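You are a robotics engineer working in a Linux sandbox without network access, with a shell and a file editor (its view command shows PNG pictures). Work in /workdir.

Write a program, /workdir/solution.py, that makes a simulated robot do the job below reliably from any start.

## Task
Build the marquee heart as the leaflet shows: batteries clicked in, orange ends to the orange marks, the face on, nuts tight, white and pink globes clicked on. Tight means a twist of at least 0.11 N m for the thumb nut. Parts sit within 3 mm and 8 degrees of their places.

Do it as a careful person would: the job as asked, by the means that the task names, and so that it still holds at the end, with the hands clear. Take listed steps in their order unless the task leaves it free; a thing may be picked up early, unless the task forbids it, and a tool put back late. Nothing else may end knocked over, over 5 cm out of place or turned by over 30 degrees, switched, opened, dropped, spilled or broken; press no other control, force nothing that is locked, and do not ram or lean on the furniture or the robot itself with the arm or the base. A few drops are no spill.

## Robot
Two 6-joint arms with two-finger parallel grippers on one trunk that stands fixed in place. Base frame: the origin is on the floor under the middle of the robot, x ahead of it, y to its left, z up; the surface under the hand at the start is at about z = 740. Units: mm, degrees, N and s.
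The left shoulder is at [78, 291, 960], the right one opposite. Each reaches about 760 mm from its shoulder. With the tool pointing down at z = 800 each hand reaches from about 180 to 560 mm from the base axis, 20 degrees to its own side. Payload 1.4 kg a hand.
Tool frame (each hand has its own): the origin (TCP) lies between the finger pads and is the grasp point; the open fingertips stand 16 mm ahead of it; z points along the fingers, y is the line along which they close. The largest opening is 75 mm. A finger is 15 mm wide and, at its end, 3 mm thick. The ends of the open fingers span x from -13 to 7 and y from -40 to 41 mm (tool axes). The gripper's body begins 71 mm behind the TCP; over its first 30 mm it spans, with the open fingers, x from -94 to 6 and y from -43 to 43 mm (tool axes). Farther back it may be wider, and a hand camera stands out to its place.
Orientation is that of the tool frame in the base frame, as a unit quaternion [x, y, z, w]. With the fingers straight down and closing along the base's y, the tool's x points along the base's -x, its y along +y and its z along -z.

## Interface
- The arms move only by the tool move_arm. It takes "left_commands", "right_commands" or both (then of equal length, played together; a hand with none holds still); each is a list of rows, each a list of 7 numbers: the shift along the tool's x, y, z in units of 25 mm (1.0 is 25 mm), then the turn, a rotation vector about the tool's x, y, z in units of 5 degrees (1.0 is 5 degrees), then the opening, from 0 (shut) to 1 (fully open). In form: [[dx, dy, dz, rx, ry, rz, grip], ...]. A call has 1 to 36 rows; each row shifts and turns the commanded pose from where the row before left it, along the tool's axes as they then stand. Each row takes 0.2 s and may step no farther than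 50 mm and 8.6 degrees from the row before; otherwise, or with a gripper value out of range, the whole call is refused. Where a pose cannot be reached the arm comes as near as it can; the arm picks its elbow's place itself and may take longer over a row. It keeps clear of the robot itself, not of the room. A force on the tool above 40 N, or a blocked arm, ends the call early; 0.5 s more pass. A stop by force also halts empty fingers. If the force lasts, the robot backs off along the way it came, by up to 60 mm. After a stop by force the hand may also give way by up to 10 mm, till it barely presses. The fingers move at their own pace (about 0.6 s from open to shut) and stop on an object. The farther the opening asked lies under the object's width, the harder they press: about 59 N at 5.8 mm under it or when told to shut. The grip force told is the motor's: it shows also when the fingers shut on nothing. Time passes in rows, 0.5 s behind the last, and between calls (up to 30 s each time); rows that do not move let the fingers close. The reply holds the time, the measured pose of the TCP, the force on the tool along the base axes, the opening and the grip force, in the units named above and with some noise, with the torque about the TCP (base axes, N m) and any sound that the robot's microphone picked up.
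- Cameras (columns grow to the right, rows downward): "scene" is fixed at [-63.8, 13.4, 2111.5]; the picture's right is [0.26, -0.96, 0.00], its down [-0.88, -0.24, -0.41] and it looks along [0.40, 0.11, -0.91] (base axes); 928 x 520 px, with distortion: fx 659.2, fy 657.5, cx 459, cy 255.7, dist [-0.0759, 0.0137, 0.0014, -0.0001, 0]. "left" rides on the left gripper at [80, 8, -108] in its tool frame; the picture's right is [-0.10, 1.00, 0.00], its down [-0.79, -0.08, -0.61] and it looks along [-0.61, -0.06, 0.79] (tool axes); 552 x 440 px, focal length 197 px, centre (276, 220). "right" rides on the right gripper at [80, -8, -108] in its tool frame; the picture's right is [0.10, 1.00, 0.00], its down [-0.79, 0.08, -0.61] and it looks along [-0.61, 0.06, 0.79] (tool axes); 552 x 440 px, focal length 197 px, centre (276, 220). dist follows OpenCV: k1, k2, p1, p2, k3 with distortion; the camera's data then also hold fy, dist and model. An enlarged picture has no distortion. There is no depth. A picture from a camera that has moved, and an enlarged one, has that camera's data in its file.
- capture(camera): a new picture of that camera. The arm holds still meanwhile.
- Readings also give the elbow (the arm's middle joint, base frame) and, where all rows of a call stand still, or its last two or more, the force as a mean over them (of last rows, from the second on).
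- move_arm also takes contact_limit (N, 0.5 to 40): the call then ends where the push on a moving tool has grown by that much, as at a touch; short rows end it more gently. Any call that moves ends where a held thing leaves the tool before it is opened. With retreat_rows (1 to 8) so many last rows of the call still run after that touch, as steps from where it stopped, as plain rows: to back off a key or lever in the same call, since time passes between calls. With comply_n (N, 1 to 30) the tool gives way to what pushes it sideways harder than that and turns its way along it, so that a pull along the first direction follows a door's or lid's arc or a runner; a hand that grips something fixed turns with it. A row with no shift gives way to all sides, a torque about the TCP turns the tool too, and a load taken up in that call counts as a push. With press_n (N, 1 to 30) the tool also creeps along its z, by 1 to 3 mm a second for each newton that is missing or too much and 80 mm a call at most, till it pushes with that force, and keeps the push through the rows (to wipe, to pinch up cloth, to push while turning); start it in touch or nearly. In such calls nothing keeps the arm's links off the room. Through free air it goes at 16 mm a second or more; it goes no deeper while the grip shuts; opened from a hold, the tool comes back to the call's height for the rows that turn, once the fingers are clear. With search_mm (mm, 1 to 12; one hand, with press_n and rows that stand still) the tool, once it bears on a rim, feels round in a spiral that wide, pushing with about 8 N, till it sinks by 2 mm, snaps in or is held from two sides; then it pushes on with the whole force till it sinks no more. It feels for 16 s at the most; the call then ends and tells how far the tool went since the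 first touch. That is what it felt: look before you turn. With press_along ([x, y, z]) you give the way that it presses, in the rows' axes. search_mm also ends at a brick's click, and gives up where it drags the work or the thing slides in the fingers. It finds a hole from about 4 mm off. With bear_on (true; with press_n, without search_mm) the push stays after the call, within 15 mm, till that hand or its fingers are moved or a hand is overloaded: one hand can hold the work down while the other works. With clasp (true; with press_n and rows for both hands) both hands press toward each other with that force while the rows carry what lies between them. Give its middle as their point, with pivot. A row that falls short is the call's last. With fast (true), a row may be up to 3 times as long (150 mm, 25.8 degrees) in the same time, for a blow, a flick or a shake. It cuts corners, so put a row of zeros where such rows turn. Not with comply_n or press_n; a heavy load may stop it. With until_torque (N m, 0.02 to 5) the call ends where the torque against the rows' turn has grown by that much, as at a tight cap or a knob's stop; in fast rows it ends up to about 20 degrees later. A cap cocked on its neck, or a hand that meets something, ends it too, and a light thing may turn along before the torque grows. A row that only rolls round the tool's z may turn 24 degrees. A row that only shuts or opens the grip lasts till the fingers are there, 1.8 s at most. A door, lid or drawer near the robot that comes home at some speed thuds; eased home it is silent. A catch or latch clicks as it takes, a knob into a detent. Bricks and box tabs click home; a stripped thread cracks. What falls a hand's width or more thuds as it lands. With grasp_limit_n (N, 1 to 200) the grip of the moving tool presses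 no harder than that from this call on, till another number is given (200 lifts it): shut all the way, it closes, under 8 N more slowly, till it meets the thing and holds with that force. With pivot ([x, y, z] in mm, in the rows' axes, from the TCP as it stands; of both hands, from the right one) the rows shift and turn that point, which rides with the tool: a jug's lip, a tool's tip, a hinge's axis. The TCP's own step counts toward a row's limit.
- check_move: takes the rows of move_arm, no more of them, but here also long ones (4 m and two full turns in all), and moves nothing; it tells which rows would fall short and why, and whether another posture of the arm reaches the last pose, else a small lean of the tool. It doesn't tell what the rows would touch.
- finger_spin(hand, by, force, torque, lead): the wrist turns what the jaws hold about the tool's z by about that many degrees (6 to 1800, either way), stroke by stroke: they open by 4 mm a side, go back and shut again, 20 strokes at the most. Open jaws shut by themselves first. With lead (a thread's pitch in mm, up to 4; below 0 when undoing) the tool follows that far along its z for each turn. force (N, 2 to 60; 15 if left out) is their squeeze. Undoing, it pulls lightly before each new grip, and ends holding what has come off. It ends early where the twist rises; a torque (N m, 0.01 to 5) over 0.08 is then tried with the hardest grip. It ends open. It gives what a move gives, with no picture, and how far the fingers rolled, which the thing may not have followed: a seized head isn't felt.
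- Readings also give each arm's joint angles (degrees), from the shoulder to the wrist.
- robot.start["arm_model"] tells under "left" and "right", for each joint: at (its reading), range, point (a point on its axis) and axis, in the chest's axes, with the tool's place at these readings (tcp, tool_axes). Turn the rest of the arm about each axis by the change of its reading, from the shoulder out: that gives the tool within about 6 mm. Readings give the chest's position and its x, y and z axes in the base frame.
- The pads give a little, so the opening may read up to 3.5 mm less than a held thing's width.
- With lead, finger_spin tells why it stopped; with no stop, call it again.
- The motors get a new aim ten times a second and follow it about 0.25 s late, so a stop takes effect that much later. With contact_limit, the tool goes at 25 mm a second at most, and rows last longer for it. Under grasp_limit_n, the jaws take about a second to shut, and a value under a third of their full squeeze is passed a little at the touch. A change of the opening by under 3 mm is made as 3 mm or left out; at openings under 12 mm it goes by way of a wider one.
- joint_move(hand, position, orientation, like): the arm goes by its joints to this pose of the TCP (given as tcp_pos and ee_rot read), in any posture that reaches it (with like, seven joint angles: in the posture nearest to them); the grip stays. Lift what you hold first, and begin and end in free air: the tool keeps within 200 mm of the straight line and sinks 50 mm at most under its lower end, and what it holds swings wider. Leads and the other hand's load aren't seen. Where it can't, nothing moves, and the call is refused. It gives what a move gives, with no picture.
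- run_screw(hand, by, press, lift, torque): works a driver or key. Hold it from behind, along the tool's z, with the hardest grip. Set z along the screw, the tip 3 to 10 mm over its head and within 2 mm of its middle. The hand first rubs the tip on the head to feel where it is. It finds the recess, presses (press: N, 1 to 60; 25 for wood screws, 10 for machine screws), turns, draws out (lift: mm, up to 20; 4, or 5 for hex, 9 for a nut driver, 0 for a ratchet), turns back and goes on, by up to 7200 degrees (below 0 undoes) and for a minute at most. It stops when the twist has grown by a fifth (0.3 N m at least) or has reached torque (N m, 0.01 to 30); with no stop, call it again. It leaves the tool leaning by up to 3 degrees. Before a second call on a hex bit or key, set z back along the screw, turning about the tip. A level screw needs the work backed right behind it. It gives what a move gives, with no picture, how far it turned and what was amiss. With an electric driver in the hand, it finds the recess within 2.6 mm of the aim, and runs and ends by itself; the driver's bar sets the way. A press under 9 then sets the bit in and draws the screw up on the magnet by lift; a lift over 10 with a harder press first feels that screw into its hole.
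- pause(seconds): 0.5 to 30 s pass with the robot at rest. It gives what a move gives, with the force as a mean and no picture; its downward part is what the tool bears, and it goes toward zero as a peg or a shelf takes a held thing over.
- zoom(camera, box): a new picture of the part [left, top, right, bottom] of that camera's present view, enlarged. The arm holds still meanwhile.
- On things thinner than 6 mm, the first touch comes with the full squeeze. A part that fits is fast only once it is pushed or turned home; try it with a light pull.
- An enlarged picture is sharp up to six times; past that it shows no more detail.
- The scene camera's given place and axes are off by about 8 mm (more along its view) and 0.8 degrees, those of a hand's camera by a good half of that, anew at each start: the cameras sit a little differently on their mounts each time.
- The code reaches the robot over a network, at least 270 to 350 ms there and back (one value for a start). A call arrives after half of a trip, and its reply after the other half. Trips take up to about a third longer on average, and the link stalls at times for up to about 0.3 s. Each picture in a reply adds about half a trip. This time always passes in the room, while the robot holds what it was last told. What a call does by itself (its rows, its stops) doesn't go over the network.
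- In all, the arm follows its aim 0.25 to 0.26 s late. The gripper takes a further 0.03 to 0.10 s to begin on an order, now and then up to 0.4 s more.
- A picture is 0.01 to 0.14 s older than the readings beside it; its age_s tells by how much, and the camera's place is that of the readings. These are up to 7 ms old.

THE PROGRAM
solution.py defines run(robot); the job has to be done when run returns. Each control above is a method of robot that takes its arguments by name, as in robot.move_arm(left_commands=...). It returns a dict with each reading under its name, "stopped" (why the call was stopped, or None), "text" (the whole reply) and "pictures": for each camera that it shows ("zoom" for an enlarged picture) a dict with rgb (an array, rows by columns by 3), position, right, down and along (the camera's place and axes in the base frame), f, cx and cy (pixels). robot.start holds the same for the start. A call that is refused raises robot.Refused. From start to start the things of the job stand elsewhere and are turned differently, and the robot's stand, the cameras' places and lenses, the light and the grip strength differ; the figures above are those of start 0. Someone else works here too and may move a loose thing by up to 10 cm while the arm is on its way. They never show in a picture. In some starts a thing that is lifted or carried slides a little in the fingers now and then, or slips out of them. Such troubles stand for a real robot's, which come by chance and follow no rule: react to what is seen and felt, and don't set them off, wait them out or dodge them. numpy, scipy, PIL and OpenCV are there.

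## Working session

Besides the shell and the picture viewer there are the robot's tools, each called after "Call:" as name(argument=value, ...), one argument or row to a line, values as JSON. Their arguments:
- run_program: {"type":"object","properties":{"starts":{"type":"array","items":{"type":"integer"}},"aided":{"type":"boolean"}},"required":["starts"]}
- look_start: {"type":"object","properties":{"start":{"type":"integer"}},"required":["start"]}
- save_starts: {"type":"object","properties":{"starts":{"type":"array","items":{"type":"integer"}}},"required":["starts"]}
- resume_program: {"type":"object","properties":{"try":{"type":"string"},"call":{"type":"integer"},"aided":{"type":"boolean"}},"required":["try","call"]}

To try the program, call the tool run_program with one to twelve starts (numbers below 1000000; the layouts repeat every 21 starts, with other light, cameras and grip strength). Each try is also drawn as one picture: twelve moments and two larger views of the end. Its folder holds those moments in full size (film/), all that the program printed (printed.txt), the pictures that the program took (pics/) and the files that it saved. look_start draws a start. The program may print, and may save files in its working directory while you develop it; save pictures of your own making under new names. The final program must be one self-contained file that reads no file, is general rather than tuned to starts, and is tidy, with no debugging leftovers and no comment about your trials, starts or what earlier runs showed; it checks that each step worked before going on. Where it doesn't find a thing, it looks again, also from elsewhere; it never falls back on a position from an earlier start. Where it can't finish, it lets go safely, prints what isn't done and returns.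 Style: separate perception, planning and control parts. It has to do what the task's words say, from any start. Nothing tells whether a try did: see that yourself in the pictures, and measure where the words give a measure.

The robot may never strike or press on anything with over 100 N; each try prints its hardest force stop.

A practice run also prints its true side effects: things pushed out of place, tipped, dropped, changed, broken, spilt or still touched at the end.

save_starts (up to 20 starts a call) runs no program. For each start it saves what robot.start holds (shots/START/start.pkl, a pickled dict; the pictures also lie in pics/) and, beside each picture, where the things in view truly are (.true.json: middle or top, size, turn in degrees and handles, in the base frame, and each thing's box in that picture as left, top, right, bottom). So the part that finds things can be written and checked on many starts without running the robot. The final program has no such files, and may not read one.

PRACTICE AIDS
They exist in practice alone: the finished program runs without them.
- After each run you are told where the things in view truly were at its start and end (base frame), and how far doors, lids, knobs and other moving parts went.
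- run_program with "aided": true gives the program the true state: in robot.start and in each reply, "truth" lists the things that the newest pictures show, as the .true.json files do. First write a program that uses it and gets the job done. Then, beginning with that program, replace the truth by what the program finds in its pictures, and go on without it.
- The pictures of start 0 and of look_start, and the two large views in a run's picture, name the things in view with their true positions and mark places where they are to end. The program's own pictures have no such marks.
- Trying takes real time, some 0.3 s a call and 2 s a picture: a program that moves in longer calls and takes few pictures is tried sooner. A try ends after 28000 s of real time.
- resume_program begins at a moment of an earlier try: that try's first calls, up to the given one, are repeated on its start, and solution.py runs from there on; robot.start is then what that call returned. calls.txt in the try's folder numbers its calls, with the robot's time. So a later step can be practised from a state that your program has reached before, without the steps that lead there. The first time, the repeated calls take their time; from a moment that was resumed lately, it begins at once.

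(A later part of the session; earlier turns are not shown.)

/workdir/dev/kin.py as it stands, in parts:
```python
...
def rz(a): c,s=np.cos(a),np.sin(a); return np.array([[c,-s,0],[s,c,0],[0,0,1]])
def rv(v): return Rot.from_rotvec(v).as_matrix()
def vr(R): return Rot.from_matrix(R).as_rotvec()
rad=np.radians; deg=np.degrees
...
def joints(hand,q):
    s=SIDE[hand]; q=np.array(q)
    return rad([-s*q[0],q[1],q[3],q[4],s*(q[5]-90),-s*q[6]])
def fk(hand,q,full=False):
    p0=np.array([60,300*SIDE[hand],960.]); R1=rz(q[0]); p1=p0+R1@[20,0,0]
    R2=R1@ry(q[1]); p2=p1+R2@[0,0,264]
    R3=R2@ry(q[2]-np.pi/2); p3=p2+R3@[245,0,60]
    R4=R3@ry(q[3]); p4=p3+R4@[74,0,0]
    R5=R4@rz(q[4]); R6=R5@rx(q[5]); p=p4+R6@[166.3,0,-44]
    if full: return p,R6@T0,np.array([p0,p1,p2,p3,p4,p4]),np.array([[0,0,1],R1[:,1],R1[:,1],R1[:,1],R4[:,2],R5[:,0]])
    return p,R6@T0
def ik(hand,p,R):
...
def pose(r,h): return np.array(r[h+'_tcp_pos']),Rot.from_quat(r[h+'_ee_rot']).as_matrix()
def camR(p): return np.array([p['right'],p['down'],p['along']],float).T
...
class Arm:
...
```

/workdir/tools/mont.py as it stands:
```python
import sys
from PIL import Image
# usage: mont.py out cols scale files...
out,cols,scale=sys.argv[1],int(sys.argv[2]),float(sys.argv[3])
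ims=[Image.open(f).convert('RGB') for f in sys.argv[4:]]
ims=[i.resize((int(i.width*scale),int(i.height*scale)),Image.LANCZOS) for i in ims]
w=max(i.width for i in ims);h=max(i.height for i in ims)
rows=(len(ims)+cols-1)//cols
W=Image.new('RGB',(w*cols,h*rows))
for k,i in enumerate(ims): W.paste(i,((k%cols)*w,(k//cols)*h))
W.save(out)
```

Call:
run_program(
  starts=[20,10,1],
  aided=true,
)

```text
start 20: the program ran to its end; ended at 135 s after 80 calls; force stops 0; side effects: none; picture: runs/006_start20/film.png
truly, at the start (base frame, mm): heart back box middle [365.0, 140.0, 758.0], turned -90.0 degrees; red heart face middle [374.0, 466.0, 749.0], turned -85.0 degrees; white globe middle [230.0, 19.0, 752.0], turned -60.0 degrees; pink globe middle [581.0, -62.0, 752.0], turned -113.0 degrees; white globe middle [227.0, -176.0, 752.0], turned 54.0 degrees; pink globe middle [591.0, -119.0, 752.0], turned 38.0 degrees; white globe middle [380.0, -100.0, 760.0], turned 93.0 degrees; pink globe middle [584.0, 218.0, 752.0], turned -30.0 degrees; white globe middle [428.0, -171.0, 760.0], turned -63.0 degrees; pink globe middle [334.0, -305.0, 752.0], turned -125.0 degrees; white globe middle [556.0, 162.0, 752.0], turned 54.0 degrees; pink globe middle [482.0, -49.0, 760.0], turned 135.0 degrees; white globe middle [366.0, -247.0, 752.0], turned -73.0 degrees; pink globe middle [550.0, -180.0, 752.0], turned 53.0 degrees; battery middle [286.0, 19.0, 755.0], turned 0.0 degrees; battery middle [286.0, -25.0, 755.0], turned 0.0 degrees
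truly, at the end (base frame, mm): heart back box middle [365.0, 140.0, 758.0], turned -90.0 degrees; red heart face middle [374.0, 466.0, 749.0], turned -85.0 degrees; white globe middle [230.0, 19.0, 752.0], turned -60.0 degrees; pink globe middle [581.0, -62.0, 752.0], turned -113.0 degrees; white globe middle [227.0, -176.0, 752.0], turned 54.0 degrees; pink globe middle [591.0, -119.0, 752.0], turned 38.0 degrees; white globe middle [380.0, -100.0, 760.0], turned 93.0 degrees; pink globe middle [584.0, 218.0, 752.0], turned -30.0 degrees; white globe middle [428.0, -171.0, 760.0], turned -63.0 degrees; pink globe middle [334.0, -305.0, 752.0], turned -125.0 degrees; white globe middle [556.0, 162.0, 752.0], turned 54.0 degrees; pink globe middle [482.0, -49.0, 760.0], turned 135.0 degrees; white globe middle [366.0, -247.0, 752.0], turned -73.0 degrees; pink globe middle [550.0, -180.0, 752.0], turned 53.0 degrees; battery middle [286.0, 19.0, 755.0], turned 0.0 degrees; battery middle [286.0, -25.0, 755.0], turned 0.0 degrees
 3.1  1.6 -0.3]
t=57.0 dp=[-1.5   1.56  4.58] dr=[ 0.44 -0.08  0.49] dq=[ 0.24 -0.86  0.21  0.32  0.26 -0.28] F=[-4.8 -2.8  0.6]
t=61.1 dp=[-0.1  -0.56 -0.85] dr=[-0.34  0.58 -0.48] dq=[-0.29  0.41 -0.55  0.75  0.38  0.21] F=[ 2.5  3.4 -1. ]
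t=66.4 dp=[ 1.52 -0.53 -0.43] dr=[-0.7  -0.17  0.41] dq=[ 0.02  0.42 -0.41  0.18 -0.56 -0.3 ] F=[ 2.2  5.3 -0.8]
t=72.0 dp=[-0.23  0.35  5.01] dr=[-0.04 -0.37 -0.1 ] dq=[ 0.12 -0.57 -0.06  0.38 -0.19  0.26] F=[-3.4 -1.9  0.9]
t=76.3 dp=[-0.82  1.13  1.14] dr=[-0.15  0.81  0.43] dq=[ 0.2   0.34 -0.8   1.13  0.24 -0.24] F=[ 3.2  2.  -0.7]
t=78.7 dp=[-1.01 -0.19  2.39] dr=[-0.56 -0.2  -0.  ] dq=[ 0.23 -0.68  0.23  0.12 -0.57  0.29] F=[-5.3  0.7  0.2]
t=80.6 dp=[-0.16 -0.79 -1.93] dr=[-0.52  0.9  -0.04] dq=[-0.    0.63 -0.52  0.5  -0.52  0.21] F=[ 5.  -0.3 -1.4]
t=83.9 dp=[-0.58 -0.83  0.52] dr=[ 0.32  0.79 -0.38] dq=[-0.32  0.32 -0.67  1.09  0.37  0.27] F=[ 1.6 -1.5 -0.8]
t=86.7 dp=[-0.26 -0.89  4.66] dr=[ 0.73 -0.2  -0.33] dq=[-0.26 -1.15  0.84 -0.32  0.41 -0.15] F=[-6.  -4.3  0.4]
t=89.2 dp=[ 0.24  1.51 -0.22] dr=[-0.51  0.45  0.15] dq=[ 0.39  0.72 -0.95  0.85 -0.43  0.23] F=[ 4.8  2.7 -0.2]
t=92.5 dp=[-0.88  1.    3.84] dr=[-0.03 -0.14  0.58] dq=[ 0.19 -0.65 -0.03  0.49  0.04 -0.42] F=[-0.8  1.9  0.8]
t=97.7 dp=[ 0.61 -0.5   3.67] dr=[ 0.38  0.04 -0.54] dq=[-0.36 -0.45 -0.18  0.4   0.43  0.1 ] F=[-3.5 -1.8  0. ]
t=100.2 dp=[0.81 3.34 2.26] dr=[0.   0.08 0.61] dq=[ 0.62 -0.06 -0.7   0.9  -0.04 -0.05] F=[ 2.7 -0.4 -0.7]
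t=102.5 dp=[-1.55 -2.45  3.79] dr=[ 0.36  0.17 -0.43] dq=[-0.32 -0.81  0.23  0.4   0.43  0.07] F=[-6.  -4.  -0.1]
t=108.1 dp=[-1.67 -0.04 -2.61] dr=[-0.55  0.61  0.45] dq=[ 0.19  0.5  -0.32  0.51 -0.63 -0.06] F=[ 5.5 -0.5 -2.6]
t=111.8 dp=[ 0.39 -1.12 -1.64] dr=[-0.01  0.76 -0.3 ] dq=[-0.37  0.76 -0.63  0.51  0.44 -0.06] F=[ 2.1  1.4 -0.4]
t=116.2 dp=[ 0.89 -2.08 -1.13] dr=[-0.55  0.29 -0.06] dq=[-0.19  0.41 -0.34  0.37 -0.33 -0.11] F=[ 3.8  1.2 -1.1]
t=118.1 dp=[-0.04 -1.03  3.64] dr=[ 0.33 -0.02 -0.58] dq=[-0.25 -0.69  0.21  0.3   0.31  0.26] F=[-5.8 -3.1  0.4]
t=123.5 dp=[-0.4   0.18 -2.31] dr=[-0.02  0.65 -0.54] dq=[-0.09  0.6  -0.38  0.28  0.37  0.31] F=[ 5.9  3.6 -0.7]
t=126.8 dp=[-0.68  2.04  3.45] dr=[0.63 0.14 0.42] dq=[ 0.2  -0.55  0.11  0.16  0.48 -0.37] F=[-3.6 -3.7  0.7]
t=130.6 dp=[ 1.63  0.46 -1.43] dr=[-0.12  0.14 -0.01] dq=[-0.04  0.62 -0.42 -0.01 -0.06 -0.06] F=[ 4.4  2.5 -1.5]
t=134.4 dp=[-0.53  1.38  4.77] dr=[0.53 0.   0.47] dq=[ 0.09 -0.6  -0.14  0.31  0.31 -0.32] F=[-7.1 -4.4 -0.3]

start 10: the program ran to its end; ended at 135 s after 80 calls; force stops 0; side effects: none; picture: runs/006_start10/film.png
truly, at the start (base frame, mm): heart back box middle [465.0, -10.0, 758.0], turned -90.0 degrees; red heart face middle [464.0, 318.0, 749.0], turned 100.0 degrees; white globe middle [480.0, 143.0, 752.0], turned -72.0 degrees; pink globe middle [545.0, -298.0, 760.0], turned 160.0 degrees; white globe middle [499.0, -309.0, 760.0], turned -61.0 degrees; pink globe middle [709.0, -281.0, 752.0], turned 141.0 degrees; white globe middle [494.0, -442.0, 752.0], turned -127.0 degrees; pink globe middle [327.0, -134.0, 752.0], turned 169.0 degrees; white globe middle [557.0, -396.0, 752.0], turned 27.0 degrees; pink globe middle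 [635.0, -178.0, 752.0], turned 82.0 degrees; white globe middle [408.0, -460.0, 752.0], turned 168.0 degrees; pink globe middle [391.0, -363.0, 753.0], turned -120.0 degrees; white globe middle [635.0, -15.0, 752.0], turned 172.0 degrees; pink globe middle [649.0, -339.0, 752.0], turned -48.0 degrees; battery middle [386.0, -131.0, 755.0], turned 0.0 degrees; battery middle [386.0, -175.0, 755.0], turned 0.0 degrees
truly, at the end (base frame, mm): heart back box middle [465.0, -10.0, 758.0], turned -90.0 degrees; red heart face middle [464.0, 318.0, 749.0], turned 100.0 degrees; white globe middle [480.0, 143.0, 752.0], turned -72.0 degrees; pink globe middle [545.0, -298.0, 760.0], turned 160.0 degrees; white globe middle [499.0, -309.0, 760.0], turned -61.0 degrees; pink globe middle [709.0, -281.0, 752.0], turned 141.0 degrees; white globe middle [494.0, -442.0, 752.0], turned -127.0 degrees; pink globe middle [327.0, -134.0, 752.0], turned 169.0 degrees; white globe middle [557.0, -396.0, 752.0], turned 27.0 degrees; pink globe middle [635.0, -178.0, 752.0], turned 82.0 degrees; white globe middle [408.0, -460.0, 752.0], turned 168.0 degrees; pink globe middle [391.0, -363.0, 753.0], turned -120.0 degrees; white globe middle [635.0, -15.0, 752.0], turned 172.0 degrees; pink globe middle [649.0, -339.0, 752.0], turned -48.0 degrees; battery middle [386.0, -131.0, 755.0], turned 0.0 degrees; battery middle [386.0, -175.0, 755.0], turned 0.0 degrees
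0.59 -0.51] F=[ 5.4  0.1 -0.2]
t=57.0 dp=[-3.46  1.08  3.7 ] dr=[ 0.44 -0.15  0.48] dq=[ 0.17 -1.26  1.22 -0.26  0.36 -0.4 ] F=[-4.7 -1.4 -0.5]
t=61.4 dp=[-0.3 -0.2  0.5] dr=[-0.16  0.13 -0.34] dq=[ 0.14  0.13 -0.35  0.58 -0.31  0.44] F=[-0.1 -0.2 -0.1]
t=66.8 dp=[ 1.43 -1.37 -0.39] dr=[-0.51  0.28  0.16] dq=[-0.21  0.49 -0.5   0.23 -0.25 -0.46] F=[ 2.4  1.6 -0.8]
t=72.5 dp=[0.57 0.07 5.8 ] dr=[ 0.6  -0.43 -0.61] dq=[-0.15 -0.67 -0.29  0.41  0.46  0.36] F=[-11.4  -4.6  -1. ]
t=76.9 dp=[ 2.51  0.55 -2.39] dr=[0.12 0.66 0.53] dq=[ 0.12  1.18 -1.24  0.64  0.16 -0.48] F=[-1.   1.2 -0.2]
t=79.7 dp=[0.39 1.83 5.38] dr=[-0.72 -0.15 -0.19] dq=[ 0.53 -0.89  0.16  0.15 -0.67  0.52] F=[-5.1  1.7 -0.8]
t=82.5 dp=[-0.01  0.04  7.  ] dr=[ 0.45 -0.34  0.36] dq=[-0.12 -1.03  0.26  0.32  0.29 -0.46] F=[-9.2 -2.4 -0.6]
t=85.1 dp=[ 2.01 -0.41 -0.07] dr=[-0.31  0.6  -0.06] dq=[ 0.12  0.95 -1.51  1.17 -0.49  0.15] F=[7.2 0.7 0.6]
t=88.6 dp=[-0.78  1.79  5.92] dr=[ 0.13 -0.01  0.7 ] dq=[ 0.16 -0.51 -0.4   1.03  0.21 -0.46] F=[-6.9  0.8  0. ]
t=91.5 dp=[ 2.01 -1.    0.76] dr=[0.06 0.49 0.15] dq=[-0.28  0.49 -1.12  1.05  0.19 -0.23] F=[ 5.9  0.3 -1.9]
t=93.9 dp=[-0.88 -0.03  5.35] dr=[-0.7  -0.18  0.2 ] dq=[ 0.27 -1.06  0.13  0.47 -0.7   0.07] F=[-5.1  3.1  0.6]
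t=95.9 dp=[-2.42 -0.38 -4.75] dr=[0.58 1.04 0.11] dq=[-0.33  0.72  0.02  0.28  0.47 -0.45] F=[-0.2  0.4 -2.7]
t=101.5 dp=[-0.46 -0.43  3.11] dr=[-0.47  0.19 -0.14] dq=[ 0.18 -0.53 -0.3   0.68 -0.59  0.19] F=[-3.1  3.2 -0.1]
t=104.1 dp=[-0.02 -1.68  5.15] dr=[ 0.36  0.09 -0.03] dq=[-0.28 -0.29 -0.82  1.01  0.3  -0.4 ] F=[-10.2  -0.6  -0.8]
t=107.7 dp=[ 0.53  1.22 -2.  ] dr=[0.25 1.08 0.58] dq=[ 0.13  1.31 -1.44  1.24  0.31 -0.47] F=[ 2.3  0.6 -1. ]
t=112.1 dp=[ 0.36 -0.41 -0.88] dr=[-0.16  0.78  0.36] dq=[ 0.02  0.92 -1.17  1.06 -0.25 -0.32] F=[ 4.9  0.1 -0.1]
t=114.1 dp=[-0.51 -1.12  4.4 ] dr=[ 0.24 -0.29 -0.61] dq=[-0.25 -0.69  0.21  0.37  0.26  0.36] F=[-6.5 -0.4 -0.6]
t=119.5 dp=[-1.59 -1.39 -2.35] dr=[ 0.07  1.21 -0.69] dq=[-0.33  1.16 -1.25  1.26  0.34  0.35] F=[0.5 0.1 0.2]
t=122.7 dp=[-2.44  0.39  5.9 ] dr=[0.58 0.44 0.37] dq=[-0.1  -0.87  0.19  0.93  0.7  -0.48] F=[-4.1 -0.5 -0.2]
t=126.5 dp=[-0.86 -0.17 -0.18] dr=[-0.53  0.63 -0.01] dq=[ 0.26  0.46 -0.62  0.76 -0.47  0.37] F=[-3.6  0.6 -1.4]
t=130.4 dp=[ 0.28 -0.47  4.38] dr=[ 0.31  0.03 -0.02] dq=[-0.16 -0.11 -0.77  0.83  0.32 -0.27] F=[-6.8 -2.3 -1.3]
t=134.6 dp=[-0.2  -1.26  0.48] dr=[0.08 1.04 0.02] dq=[-0.35  0.66 -1.14  1.52  0.36 -0.35] F=[ 2.7  0.  -0.8]

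start 1: the program ran to its end; ended at 139 s after 80 calls; force stops 0; side effects: none; picture: runs/006_start1/film.png
truly, at the start (base frame, mm): heart back box middle [377.0, 100.0, 758.0], turned -5.0 degrees; red heart face middle [492.0, 399.0, 749.0], turned 161.0 degrees; white globe middle [595.0, -119.0, 751.0], turned 96.0 degrees; pink globe middle [455.0, -357.0, 752.0], turned 79.0 degrees; white globe middle [527.0, -346.0, 752.0], turned -124.0 degrees; pink globe middle [648.0, -259.0, 752.0], turned -157.0 degrees; white globe middle [676.0, -139.0, 752.0], turned -144.0 degrees; pink globe middle [282.0, -201.0, 752.0], turned -35.0 degrees; white globe middle [279.0, -285.0, 752.0], turned -104.0 degrees; pink globe middle [567.0, 75.0, 752.0], turned 68.0 degrees; white globe middle [356.0, -374.0, 752.0], turned -160.0 degrees; pink globe middle [650.0, -200.0, 752.0], turned -178.0 degrees; white globe middle [413.0, -78.0, 752.0], turned -12.0 degrees; pink globe middle [363.0, -268.0, 760.0], turned 39.0 degrees; battery middle [336.0, -81.0, 755.0], turned 0.0 degrees; battery middle [336.0, -125.0, 755.0], turned 0.0 degrees
truly, at the end (base frame, mm): heart back box middle [377.0, 100.0, 758.0], turned -5.0 degrees; red heart face middle [492.0, 399.0, 749.0], turned 161.0 degrees; white globe middle [595.0, -119.0, 751.0], turned 96.0 degrees; pink globe middle [455.0, -357.0, 752.0], turned 79.0 degrees; white globe middle [527.0, -346.0, 752.0], turned -124.0 degrees; pink globe middle [648.0, -259.0, 752.0], turned -157.0 degrees; white globe middle [676.0, -139.0, 752.0], turned -144.0 degrees; pink globe middle [282.0, -201.0, 752.0], turned -35.0 degrees; white globe middle [279.0, -285.0, 752.0], turned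 -104.0 degrees; pink globe middle [567.0, 75.0, 752.0], turned 68.0 degrees; white globe middle [356.0, -374.0, 752.0], turned -160.0 degrees; pink globe middle [650.0, -200.0, 752.0], turned -178.0 degrees; white globe middle [413.0, -78.0, 752.0], turned -12.0 degrees; pink globe middle [363.0, -268.0, 760.0], turned 39.0 degrees; battery middle [336.0, -81.0, 755.0], turned 0.0 degrees; battery middle [336.0, -125.0, 755.0], turned 0.0 degrees
  0.5 -0.7]
t=64.2 dp=[-0.52 -0.58  3.72] dr=[ 0.43 -0.6  -0.55] dq=[-0.24 -1.05  0.91 -0.62  0.31  0.43] F=[ 2.5 -0.6  0.5]
t=68.6 dp=[-1.91 -1.48 -4.77] dr=[ 0.04  0.66 -0.68] dq=[-0.21  0.55  0.03  0.11  0.25  0.57] F=[3.  0.  0.3]
t=71.3 dp=[ 0.47  0.81 -1.94] dr=[0.08 0.42 0.22] dq=[-0.09  0.43 -0.22  0.05  0.35 -0.23] F=[ 1.7  1.1 -0.1]
t=75.1 dp=[-0.75 -0.93  2.91] dr=[-0.49 -0.49  0.29] dq=[ 0.14 -0.86  0.65 -0.27 -0.52 -0.15] F=[-7.5 -0.8  0.3]
t=77.5 dp=[ 0.4   0.12 -1.3 ] dr=[-0.39  0.32 -0.46] dq=[ 0.25  0.35 -0.21  0.17 -0.6   0.51] F=[ 5.7  0.3 -0.1]
t=80.9 dp=[-1.4  -0.42  1.11] dr=[ 0.54 -0.27 -0.26] dq=[-0.16 -0.71  0.73 -0.55  0.34  0.11] F=[-3.1 -2.7 -1.3]
t=83.4 dp=[-0.64 -0.26  2.28] dr=[-0.28 -0.62 -0.56] dq=[ 0.09 -0.93  0.83 -0.54 -0.35  0.5 ] F=[-5.8 -0.2  0.6]
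t=85.0 dp=[-0.83 -1.58  3.51] dr=[ 0.25 -0.8  -0.26] dq=[-0.24 -1.37  1.42 -0.95  0.23 -0.03] F=[-5.2 -1.   0.5]
t=87.7 dp=[ 1.86 -0.15  3.24] dr=[ 0.23 -0.97  0.06] dq=[-0.12 -0.71  0.43 -0.69  0.12 -0.26] F=[-1.4 -0.3  1.1]
t=92.9 dp=[-0.01 -1.46 -4.22] dr=[-0.53  0.34 -0.48] dq=[-0.08  0.76 -0.14 -0.18 -0.4   0.42] F=[ 2.1 -0.6 -1.7]
t=95.0 dp=[-0.49 -0.22  3.7 ] dr=[ 0.39 -0.4  -0.56] dq=[-0.18 -0.83  0.52 -0.34  0.33  0.46] F=[-10.1  -3.4  -2.3]
t=100.5 dp=[-1.36  1.34 -2.39] dr=[0.11 0.19 0.34] dq=[ 0.1   0.3   0.34 -0.4   0.2  -0.16] F=[-1.8  0.3 -0.6]
t=104.9 dp=[-1.46 -0.47  2.85] dr=[ 0.06 -0.42 -0.51] dq=[-0.19 -1.11  1.22 -0.76  0.13  0.39] F=[-8.3 -0.4 -0.6]
t=108.3 dp=[-1.8  -0.31 -3.33] dr=[ 0.16  0.47 -0.46] dq=[-0.14  0.24  0.42 -0.29  0.26  0.38] F=[ 6.2  0.7 -1.4]
t=114.1 dp=[-0.41  1.8  -2.17] dr=[ 0.35 -0.1   0.51] dq=[ 0.13  0.42  0.1  -0.24  0.37 -0.4 ] F=[ 5.3 -1.8 -1.1]
t=117.7 dp=[-2.1   0.13  1.73] dr=[ 0.48 -0.71 -0.46] dq=[ 0.11 -1.21  1.57 -0.99  0.13  0.57] F=[-4.9 -3.2 -0.2]
t=120.1 dp=[-0.13  0.02  3.65] dr=[-0.42 -0.98 -0.24] dq=[ 0.13 -1.35  1.34 -1.03 -0.5   0.54] F=[-4.6  0.  -0.4]
t=122.2 dp=[-1.23 -0.94 -2.71] dr=[-0.03  0.46  0.17] dq=[-0.1   0.23  0.27 -0.1   0.2  -0.23] F=[ 7.6  2.  -0.7]
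t=125.8 dp=[ 1.45  0.08 -0.88] dr=[-0.21 -0.13 -0.29] dq=[ 0.19  0.26  0.09 -0.62 -0.36  0.47] F=[ 4.7 -0.7 -1.1]
t=130.0 dp=[-1.55  0.14  0.74] dr=[ 0.02 -0.57  0.52] dq=[ 0.09 -0.77  1.   -0.75 -0.06 -0.43] F=[-4.2 -1.7 -1.7]
t=133.8 dp=[-1.88  1.59  3.23] dr=[-0.18 -0.91  0.19] dq=[ 0.29 -1.54  1.7  -1.09 -0.28  0.18] F=[-8.4 -0.3 -1.4]
t=138.4 dp=[1.9  0.24 2.19] dr=[ 0.31 -0.64  0.43] dq=[-0.16 -0.42  0.34 -0.7   0.32 -0.45] F=[-2.1 -2.3  1. ]
```

```bash
cd /workdir; ls runs; d=$(ls -d runs/*start20 | tail -1); ls $d/pics | head -20;  python3 tools/mont.py /tmp/a.png 3 1 $(ls $d/pics/*left.png | sed -n '2p;5p;6p;7p;14p;20p')
```

```text
003_start12
005_start12
006_start1
006_start10
006_start20
000_left.json
000_left.png
000_right.json
000_right.png
000_scene.json
000_scene.png
002_left.json
002_left.png
005_left.json
005_left.png
007_left.json
007_left.png
010_left.json
010_left.png
012_left.json
012_left.png
014_left.json
014_left.png
017_left.json
017_left.png
```

View /tmp/a.png

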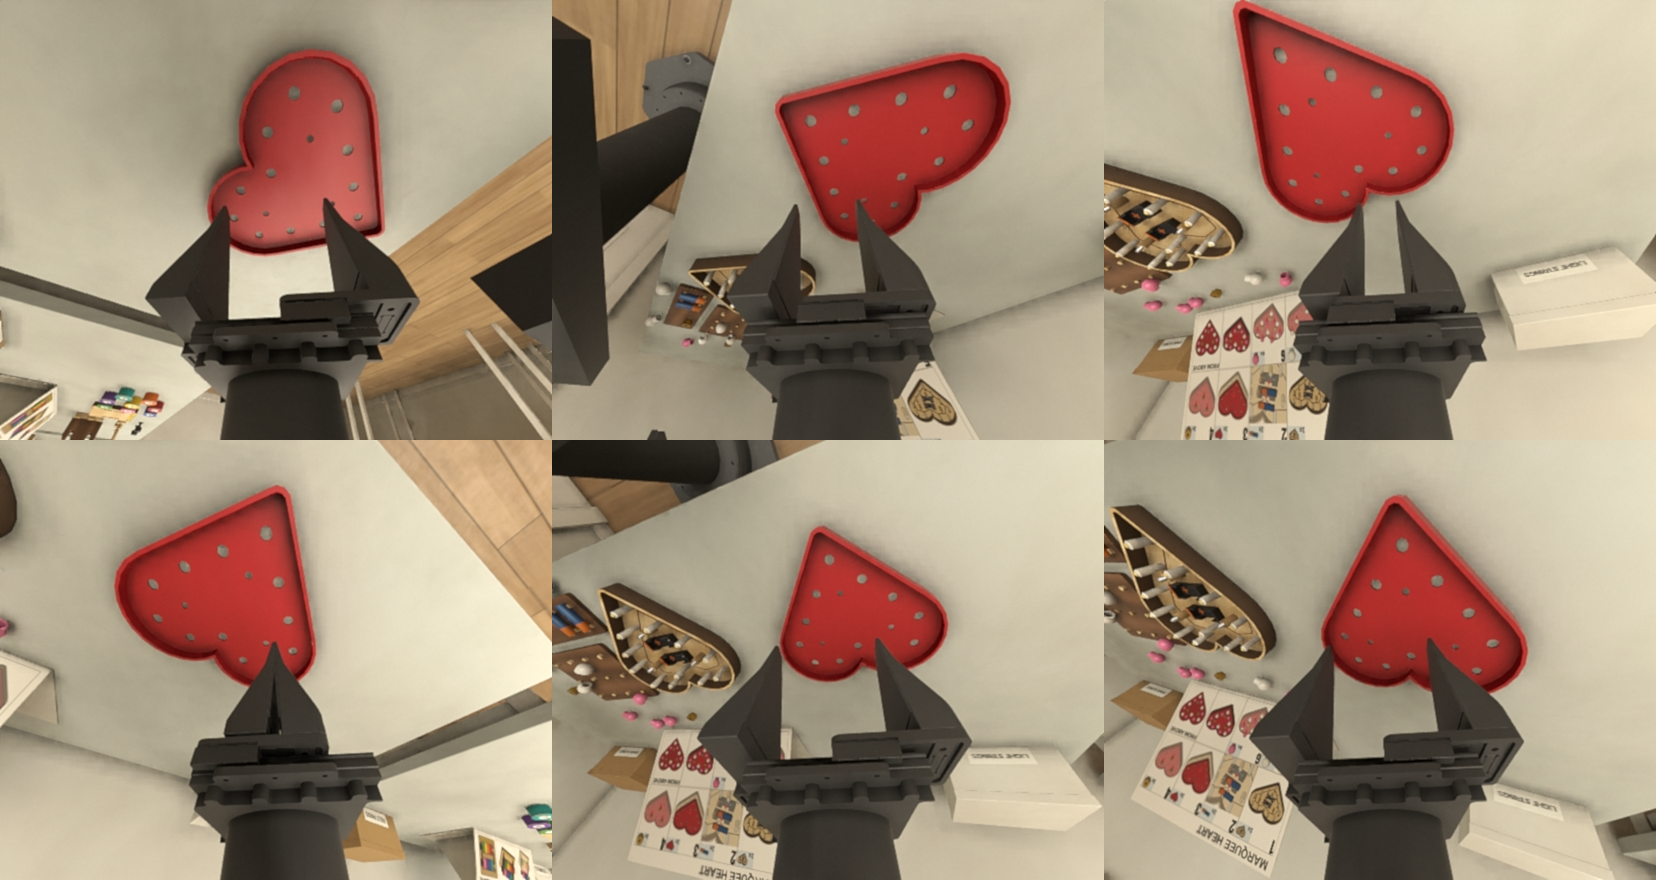

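```bash
cd /workdir
cat > /tmp/g.py <<'EOF'
exec(open('dev/kin.py').read())
import glob,sys
from PIL import Image
half=[(31.07,-66.5),(62.16,-33),(90.1,2.63),(80.06,44.46),(37.67,51.8)]
M=np.array([(0,-99.9)]+half+[(0,28.8)]+[(-x,y) for x,y in half[::-1]]+[(0,-57.85),(53,9.54),(-53,9.54)])+[0,24.05]
M=np.c_[M,np.full(15,1.5)]
def holes(im):
    im=im.astype(float); red=(im[...,0]-im[...,1])/(im[...,0]+im[...,1]+1)
    m=(red>0.22).astype(np.uint8); n,lab,st,cen=cv2.connectedComponentsWithStats(m); k=1+np.argmax(st[1:,4]); m=(lab==k).astype(np.uint8)
    n,lab,st,cen=cv2.connectedComponentsWithStats(1-m,connectivity=4); out=[]
    for i in range(1,n):
        if 5<st[i,4]<400:
            w=cv2.dilate((lab==i).astype(np.uint8),np.ones((5,5),np.uint8))>0
            d=im[...,0]-im[...,1]; ring=(cv2.dilate(w.astype(np.uint8),np.ones((3,3),np.uint8))>0)&~w
            ww=np.clip(np.median(d[ring])*0.85-d[w],0,None); y,x=np.nonzero(w)
            if ww.sum()>0: out.append([(ww@x)/ww.sum(),(ww@y)/ww.sum()])
    return np.array(out)
def proj(P,pos,R,c):
    X=(P-pos)@R; return X[:,:2]/X[:,2:]*c['f']+[c['cx']-.5,c['cy']-.5]
ALL={}
for d in sorted(glob.glob('runs/006_*')):
    log=pickle.load(open(d+'/log.pkl','rb')); files=sorted(glob.glob(d+'/pics/*left.png'))[1:]
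    f=[t for t in log[0][2]['truth'] if t['name']=='red heart face'][0]
    W=M@rz(rad(f['yaw'])).T+[*f['centre'][:2],740]
    caps=[(log[i-1][2],log[i][2]['pictures']['left']) for i in range(len(log)) if log[i][0]=='capture']
    res=[]
    for (r,c),fn in zip(caps,files):
        H=holes(np.array(Image.open(fn).convert('RGB'))); R=camR(c); pos=np.array(c['position'])
        if len(H)<8: continue
        U=proj(W,pos,R,c); best=None
        for u in U:
            for h in H:
                if np.linalg.norm(u-h)<40:
                    D=np.linalg.norm((U+h-u)[:,None]-H[None],axis=2).min(1); s=np.minimum(D,10).sum()
                    if best is None or s<best[0]: best=(s,h-u)
        U=U+best[1]; x=np.zeros(6)
        for th in (10,5,2):
            D=np.linalg.norm(U[:,None]-H[None],axis=2); j=D.argmin(1); k=D.min(1)<th
            if k.sum()<5: break
            s=least_squares(lambda x:(proj(W[k],pos+x[:3],rv(x[3:]/100)@R,c)-H[j[k]]).ravel(),x,loss='soft_l1',f_scale=.5); x=s.x
            U=proj(W,pos+x[:3],rv(x[3:]/100)@R,c)
        if k.sum()<9: continue
        p,Rt=pose(r,'left'); dR=rv(x[3:]/100); dtcp=pos+x[:3]+dR@(p-pos)-p; q=joints('left',r['left_joint angles'])
        res.append(dict(q=q,p=p,R=Rt,dtcp=dtcp,dr=x[3:]/100,k=k,uv=H[j[k]],c=c,F=r['left_ft_force'],T=r['left_wrist_torque'],g=r['left_grip_width'],fn=fn))
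        if d.endswith('20') and len(res)<22: print(k.sum(),'%.2f'%np.sqrt(np.mean(s.fun**2)),deg(q).round(),'dtcp',dtcp.round(1),'dr',deg(x[3:]/100).round(1),'tool',(Rt.T@deg(x[3:]/100)).round(1))
    ALL[d]=(f,res); print(d,len(res))
pickle.dump((M,ALL),open('/tmp/cal.pkl','wb'))
EOF
python3 /tmp/g.py
```

```text
runs/006_start1 40
runs/006_start10 40
13 0.24 [ 30.  32.  98.  50.   0. -95.] dtcp [ 4.1 -3.5 14. ] dr [-2.9 -2.6  2.2] tool [ 0.4  3.9 -2.3]
12 0.06 [ 28.  26. 103.  52.   0. -72.] dtcp [-0.5 -5.9 13.6] dr [-2.9 -2.5  2.2] tool [ 2.   3.3 -2.2]
14 0.08 [ 24.  37.  85.  57.   0. -13.] dtcp [-9.3 -2.  10.6] dr [-2.7 -2.4  2.3] tool [ 3.6 -0.4 -2.3]
13 0.07 [ 19.  18. 114.  49.   0.  70.] dtcp [-9.2  8.9  7.3] dr [-3.  -2.4  2.3] tool [-0.  -3.9 -2.3]
14 0.08 [25. 41. 76. 63.  0. 46.] dtcp [-9.4  6.7  7.2] dr [-2.9 -2.8  1.9] tool [ 1.7 -3.7 -1.9]
14 0.08 [36. 34. 92. 54.  0. -1.] dtcp [-8.2 -1.6  8.7] dr [-2.4 -3.   1.9] tool [ 3.8 -1.  -1.9]
14 0.06 [22. 29. 94. 58.  0. 77.] dtcp [-7.6 11.5  6.8] dr [-3.3 -2.6  2.3] tool [-0.3 -4.2 -2.2]
14 0.07 [ 15.  17. 112.  51.   0.  87.] dtcp [-6.   9.7  7.3] dr [-3.3 -2.3  2.3] tool [-1.2 -3.8 -2.2]
15 0.07 [ 40.  27.  96.  57.   0. -64.] dtcp [ 1.2 -4.6 12.9] dr [-2.7 -3.1  2. ] tool [ 2.4  3.4 -1.9]
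14 0.08 [ 45.  51.  73.  64. -21. -36.] dtcp [-2.3  1.8 15.2] dr [-2.3 -2.8  2.2] tool [ 3.7  1.6 -1.5]
14 0.16 [ 32.  31.  86.  62.  -1. -86.] dtcp [ 2.5 -2.6 14.3] dr [-3.  -2.9  2.2] tool [ 1.1  4.  -2.2]
11 0.08 [ 29.   4. 123.  43.   2.  64.] dtcp [-10.9   7.    6.8] dr [-3.  -3.2  1.2] tool [ 0.6 -4.1 -2. ]
13 0.06 [28. 27. 94. 65. -4. 40.] dtcp [-10.3   7.1   8.2] dr [-2.4 -2.9  2.5] tool [ 1.8 -3.6 -2. ]
14 0.07 [22. 37. 90. 54. -0. 12.] dtcp [-11.6   1.5   8.8] dr [-2.9 -2.5  2.2] tool [ 3.3 -2.  -2.2]
12 0.08 [ 49.   6. 127.  28. -26.  32.] dtcp [-14.6   2.4   7.1] dr [-2.4 -3.4  0.9] tool [ 2.4 -3.1 -1.8]
13 0.09 [ 37.  11. 111.  58. -16.  74.] dtcp [-10.3  11.7   7.6] dr [-2.7 -3.2  2.2] tool [-0.4 -4.3 -1.9]
13 0.10 [ 32.  23. 100.  60.   1. -53.] dtcp [-2.3 -4.8 13. ] dr [-2.6 -3.   2.3] tool [ 3.3  2.5 -2.1]
14 0.07 [ 34.  19. 109.  37. -11.  14.] dtcp [-12.6   0.2   8.3] dr [-2.9 -2.8  1.1] tool [ 3.2 -1.9 -1.9]
13 0.11 [ 32.  36.  92.  60. -14.  33.] dtcp [-9.9  6.9  8.5] dr [-2.2 -2.7  2.7] tool [ 2.2 -3.4 -1.8]
11 0.05 [ 55.  17. 126.  35. -34. -64.] dtcp [-4.4  0.7 21.2] dr [-2.4 -3.3  1.4] tool [ 2.5  3.3 -1.4]
11 0.08 [ 52.  28.  98.  68. -33. 104.] dtcp [-7.2 18.7  3.6] dr [-2.  -3.5  2.8] tool [-2.5 -4.1 -1.2]
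runs/006_start20 40
```

```bash
cd /workdir && cat > /tmp/h.py <<'EOF'
exec(open('dev/kin.py').read())
M,ALL=pickle.load(open('/tmp/cal.pkl','rb'))
def proj(P,pos,R,c):
    X=(P-pos)@R; return X[:,:2]/X[:,2:]*c['f']+[c['cx']-.5,c['cy']-.5]
def grav(q,h='left'):
    p,R,P,A=fk(h,q,True)
    pts=[((P[1]+P[2])/2,1.4,2),((P[2]+P[3])/2,1.0,3),((P[3]+P[4])/2,0.47,4),(P[4]+R[:,2]*20,0.4,5),(p+R@[-44,0,-85],0.7,6)]
    t=np.zeros(6)
    for x,m,n in pts:
        for j in range(n): t[j]+=np.cross((x-P[j])/1000,[0,0,-9.81*m])@A[j]
    return t
for d,(f,res) in ALL.items():
    Rm=Rot.from_matrix([r['R'].T@camR(r['c']) for r in res]).mean().as_matrix(); pm=np.mean([r['R'].T@(r['c']['position']-r['p']) for r in res],0)
    print(d,pm,Rm.T.round(4).tolist())
    for r in res:
        Rt=Rot.from_matrix(camR(r['c'])).as_matrix()@Rm.T; r['q2']=ik('left',r['c']['position']-Rt@pm,Rt); r['g']=grav(r['q2'])
        r['tp']=r['c']['position']-Rt@pm+r['dtcp']; r['tR']=rv(r['dr'])@Rt
    def fun(x,mode):
        out=[]
        for r in res:
            q=r['q2']+rad(x[:6])
            if mode>=1: q=q+rad(x[15:21])*r['g']
            if mode>=2: q=q+rad(x[21:27])*np.tanh(r['g']/0.05)
            if mode>=3: q=q+x[27:33]*(r['q2']-res[0]['q2'])/100
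            p,R=fk('left',q); p=p+R@x[6:9]; R=R@rv(rad(x[9:12]))
            Z=rz(rad(x[14])); c=np.array(f['centre'])
            out.append(np.r_[p-(Z@(r['tp']-c)+c+[x[12],x[13],0]),deg(vr(R@(Z@r['tR']).T))*4])
        return np.r_[np.ravel(out),x[12:15]*3,x*0.02]
    for mode in range(4):
        s=least_squares(fun,np.zeros(33),args=(mode,),loss='soft_l1'); e=s.fun[:6*len(res)].reshape(-1,6)/[1,1,1,4,4,4]; x=s.x
        print(mode,'rms',1.48*np.median(abs(e),0),'off',x[:6],'cam',x[6:12],'\n    flex',x[15:21],'play',x[21:27],'gain',x[27:33])
EOF
python3 /tmp/h.py
```

```text
runs/006_start1 [  79.88    7.57 -107.6 ] [[-0.0969, 0.9953, -0.0009], [-0.7868, -0.0771, -0.6124], [-0.6095, -0.0586, 0.7906]]
0 rms [0.6  1.27 0.67 0.13 0.13 0.19] off [ 0.78 -0.01  0.3   0.   -0.91  0.75] cam [-0.68  4.98 -1.1  -0.44 -0.03 -3.04] 
    flex [0. 0. 0. 0. 0. 0.] play [0. 0. 0. 0. 0. 0.] gain [0. 0. 0. 0. 0. 0.]
1 rms [0.6  1.12 0.57 0.12 0.09 0.19] off [ 0.76 -0.32  0.93  0.25 -0.92  0.74] cam [-0.56  4.97  0.12 -0.44 -0.04 -3.03] 
    flex [-0.    0.04 -0.21  0.61 -0.21  0.  ] play [0. 0. 0. 0. 0. 0.] gain [0. 0. 0. 0. 0. 0.]
2 rms [0.59 1.11 0.57 0.12 0.08 0.19] off [ 0.76 -0.16  0.45  0.25 -0.92  0.74] cam [-0.57  4.97  0.12 -0.44 -0.05 -3.04] 
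    flex [ 0.    0.04 -0.2   0.59 -0.31 -0.  ] play [ 0.   -0.16  0.48  0.01  0.02  0.  ] gain [0. 0. 0. 0. 0. 0.]
3 rms [0.45 0.82 0.54 0.11 0.1  0.18] off [ 0.74 -0.52 -0.65  0.95 -0.93  0.84] cam [-0.29  5.03  1.87 -0.46 -0.04 -3.02] 
    flex [-0.    0.13  0.02  0.35  0.69 -0.  ] play [-0.   -0.5  -0.69  0.04  0.01 -0.  ] gain [ 0.1   0.54  1.77  0.79  0.86 -0.1 ]
runs/006_start10 [  79.87    7.52 -107.51] [[-0.0993, 0.9951, 0.0006], [-0.7869, -0.0782, -0.6121], [-0.609, -0.0613, 0.7908]]
0 rms [0.53 0.81 0.41 0.14 0.17 0.18] off [-0.13 -0.13  0.32 -0.53  1.3  -2.64] cam [-1.39 -2.96 -3.85  0.14  0.25 -0.38] 
    flex [0. 0. 0. 0. 0. 0.] play [0. 0. 0. 0. 0. 0.] gain [0. 0. 0. 0. 0. 0.]
1 rms [0.65 0.82 0.29 0.13 0.14 0.18] off [-0.13 -0.19  0.66 -0.19  1.3  -2.64] cam [-1.25 -2.95 -2.5   0.12  0.26 -0.38] 
    flex [ 0.    0.01 -0.17  0.69 -0.21  0.  ] play [0. 0. 0. 0. 0. 0.] gain [0. 0. 0. 0. 0. 0.]
2 rms [0.67 0.83 0.29 0.13 0.14 0.18] off [-0.13 -0.09  0.36 -0.19  1.3  -2.64] cam [-1.24 -2.95 -2.51  0.12  0.26 -0.38] 
    flex [-0.    0.01 -0.17  0.6  -0.26  0.  ] play [-0.   -0.09  0.33  0.03  0.01  0.  ] gain [0. 0. 0. 0. 0. 0.]
3 rms [0.46 0.98 0.35 0.13 0.1  0.17] off [-0.14 -0.37 -0.36  0.15  1.31 -2.6 ] cam [-1.17 -2.84 -1.61  0.12  0.25 -0.41] 
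    flex [-0.    0.08  0.02  0.23  7.32 -0.  ] play [-0.   -0.4  -0.36  0.06 -0.04 -0.  ] gain [-0.32  0.19  1.13  0.28  7.5  -0.04]
runs/006_start20 [  79.62    7.59 -107.48] [[-0.0977, 0.9952, 0.0006], [-0.787, -0.0769, -0.6121], [-0.6091, -0.0603, 0.7908]]
0 rms [0.88 0.9  0.96 0.25 0.19 0.21] off [ 2.15 -0.49  1.25 -1.93 -3.89 -0.41] cam [  9.34   0.85 -12.17  -0.26  -0.04  -1.06] 
    flex [0. 0. 0. 0. 0. 0.] play [0. 0. 0. 0. 0. 0.] gain [0. 0. 0. 0. 0. 0.]
1 rms [0.89 0.79 0.47 0.22 0.14 0.22] off [ 2.18 -1.22  2.03 -1.79 -3.87 -0.4 ] cam [  9.39   0.91 -11.45  -0.24  -0.05  -1.09] 
    flex [-0.    0.07 -0.16  0.63 -0.55  0.  ] play [0. 0. 0. 0. 0. 0.] gain [0. 0. 0. 0. 0. 0.]
2 rms [0.84 0.79 0.45 0.22 0.12 0.22] off [ 2.18 -0.6   1.04 -1.78 -3.87 -0.4 ] cam [  9.38   0.87 -11.43  -0.23  -0.06  -1.07] 
    flex [-0.    0.07 -0.17  0.58 -1.1   0.  ] play [ 0.   -0.61  1.02  0.02  0.14  0.  ] gain [0. 0. 0. 0. 0. 0.]
3 rms [0.8  0.78 0.52 0.21 0.12 0.26] off [ 2.22 -0.78  1.46 -1.84 -3.86 -0.37] cam [  9.44   0.88 -11.3   -0.22  -0.05  -1.06] 
    flex [-0.    0.1  -0.33  1.14  3.73  0.  ] play [-0.   -0.8   1.49  0.01  0.11 -0.  ] gain [ 0.32 -0.41 -0.17  0.74  4.9  -0.05]
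```

```bash
cd /workdir && cat > /tmp/h2.py <<'EOF'
exec(open('/tmp/h.py').read().split('for d,(f,res)')[0])
import re
for d,(f,res) in ALL.items():
    Rm=Rot.from_matrix([r['R'].T@camR(r['c']) for r in res]).mean().as_matrix(); pm=np.mean([r['R'].T@(r['c']['position']-r['p']) for r in res],0)
    dq=[np.array(re.search(r'dq=\[(.*?)\]',l).group(1).split(),float) for l in open(d+'/printed.txt') if 'dq=' in l]
    for i,r in enumerate(res):
        Rt=Rot.from_matrix(camR(r['c'])).as_matrix()@Rm.T; r['q2']=ik('left',r['c']['position']-Rt@pm,Rt); r['g']=grav(r['q2'])
        r['tp']=r['c']['position']-Rt@pm+r['dtcp']; r['tR']=rv(r['dr'])@Rt; r['dq']=dq[i]-np.mean(dq,0)
        a=res[max(i-1,0)]; w=vr(a['R'].T@r['R'])
        path=np.array([ik('left',a['p']+s*(r['p']-a['p']),a['R']@rv(s*w)) for s in np.linspace(0,1,30)])
        r['path']=deg(path)
    def play(wd):
        st=np.zeros(6); out=[]
        for r in res:
            for dd in np.diff(r['path'],axis=0): st=np.clip(st+dd/wd,-1,1)
            out.append(st)
        return out
    feats={'none':[np.zeros(6)]*40,'dq':[r['dq'] for r in res],'sdq':[np.tanh(r['dq']/.1) for r in res],'p.1':play(.1),'p.3':play(.3),'p1':play(1),'p3':play(3)}
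    def fun(x,F):
        out=[]
        for r,ft in list(zip(res,F))[1:]:
            q=r['q2']+rad(x[:6])+rad(x[15:21])*r['g']+rad(x[21:27])*ft
            p,R=fk('left',q); p=p+R@x[6:9]; R=R@rv(rad(x[9:12]))
            Z=rz(rad(x[14])); c=np.array(f['centre'])
            out.append(np.r_[p-(Z@(r['tp']-c)+c+[x[12],x[13],0]),deg(vr(R@(Z@r['tR']).T))*4])
        return np.r_[np.ravel(out),x[12:15]*3,x*0.02]
    for k,F in feats.items():
        s=least_squares(fun,np.zeros(27),args=(F,),loss='soft_l1'); e=s.fun[:6*39].reshape(-1,6)/[1,1,1,4,4,4]; x=s.x
        print(k,'rms',np.sqrt(np.mean(e**2,0)),'flex',x[16:20],'play',x[21:27])
EOF
python3 /tmp/h2.py
```

```text
none rms [0.7  0.87 0.58 0.12 0.12 0.15] flex [ 0.03 -0.2   0.61 -0.21] play [0. 0. 0. 0. 0. 0.]
dq rms [0.69 0.56 0.49 0.12 0.12 0.09] flex [ 0.02 -0.16  0.52 -0.26] play [0.62 0.07 0.03 0.02 0.16 0.14]
sdq rms [0.69 0.54 0.5  0.12 0.12 0.09] flex [ 0.02 -0.13  0.49 -0.25] play [ 0.14  0.04 -0.   -0.    0.05  0.06]
p.1 rms [0.71 0.55 0.53 0.11 0.12 0.1 ] flex [ 0.02 -0.12  0.49 -0.21] play [-0.12 -0.02  0.02  0.02 -0.05 -0.06]
p.3 rms [0.71 0.52 0.52 0.12 0.12 0.09] flex [ 0.02 -0.11  0.5  -0.21] play [-0.12 -0.02  0.02  0.02 -0.05 -0.05]
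p1 rms [0.7  0.58 0.52 0.12 0.12 0.1 ] flex [ 0.02 -0.12  0.5  -0.23] play [-0.12 -0.03  0.02  0.02 -0.04 -0.05]
p3 rms [0.73 0.71 0.51 0.12 0.12 0.11] flex [ 0.02 -0.11  0.5  -0.23] play [-0.11  0.    0.06  0.05 -0.04 -0.06]
none rms [0.7  0.78 0.36 0.17 0.12 0.14] flex [ 0.01 -0.16  0.68 -0.2 ] play [0. 0. 0. 0. 0. 0.]
dq rms [0.68 0.63 0.36 0.17 0.11 0.08] flex [ 0.01 -0.16  0.64 -0.2 ] play [ 0.38  0.03 -0.04 -0.05  0.1   0.18]
sdq rms [0.68 0.55 0.34 0.17 0.11 0.06] flex [ 0.01 -0.14  0.62 -0.13] play [ 0.11  0.02 -0.03 -0.04  0.04  0.05]
p.1 rms [0.63 0.54 0.34 0.16 0.11 0.05] flex [ 0.01 -0.13  0.58 -0.14] play [-0.1   0.02  0.06  0.   -0.04 -0.05]
p.3 rms [0.63 0.54 0.34 0.17 0.11 0.06] flex [ 0.01 -0.1   0.56 -0.12] play [-0.11  0.02  0.06  0.   -0.05 -0.05]
p1 rms [0.64 0.62 0.36 0.17 0.11 0.08] flex [ 0.01 -0.1   0.54 -0.1 ] play [-0.11 -0.    0.04  0.01 -0.05 -0.05]
p3 rms [0.64 0.73 0.37 0.17 0.11 0.1 ] flex [ 0.01 -0.09  0.55 -0.23] play [-0.09 -0.    0.04  0.01 -0.06 -0.06]
none rms [0.93 0.82 0.51 0.19 0.15 0.17] flex [ 0.07 -0.16  0.64 -0.55] play [0. 0. 0. 0. 0. 0.]
dq rms [0.88 0.68 0.48 0.18 0.15 0.11] flex [ 0.07 -0.16  0.66 -0.62] play [ 0.38  0.05 -0.01 -0.07  0.07  0.2 ]
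sdq rms [0.86 0.66 0.46 0.17 0.15 0.1 ] flex [ 0.07 -0.16  0.67 -0.64] play [ 0.12  0.04 -0.01 -0.04  0.03  0.05]
p.1 rms [0.81 0.62 0.46 0.17 0.15 0.09] flex [ 0.07 -0.11  0.55 -0.64] play [-0.12 -0.03  0.02 -0.01 -0.03 -0.04]
p.3 rms [0.8  0.65 0.46 0.17 0.15 0.1 ] flex [ 0.07 -0.11  0.54 -0.66] play [-0.12 -0.03  0.02 -0.01 -0.04 -0.03]
p1 rms [0.81 0.67 0.47 0.17 0.15 0.11] flex [ 0.07 -0.11  0.55 -0.66] play [-0.12 -0.03  0.02  0.   -0.05 -0.03]
p3 rms [0.86 0.73 0.48 0.17 0.15 0.12] flex [ 0.07 -0.12  0.56 -0.68] play [-0.1  -0.01  0.03  0.02 -0.05 -0.04]
```

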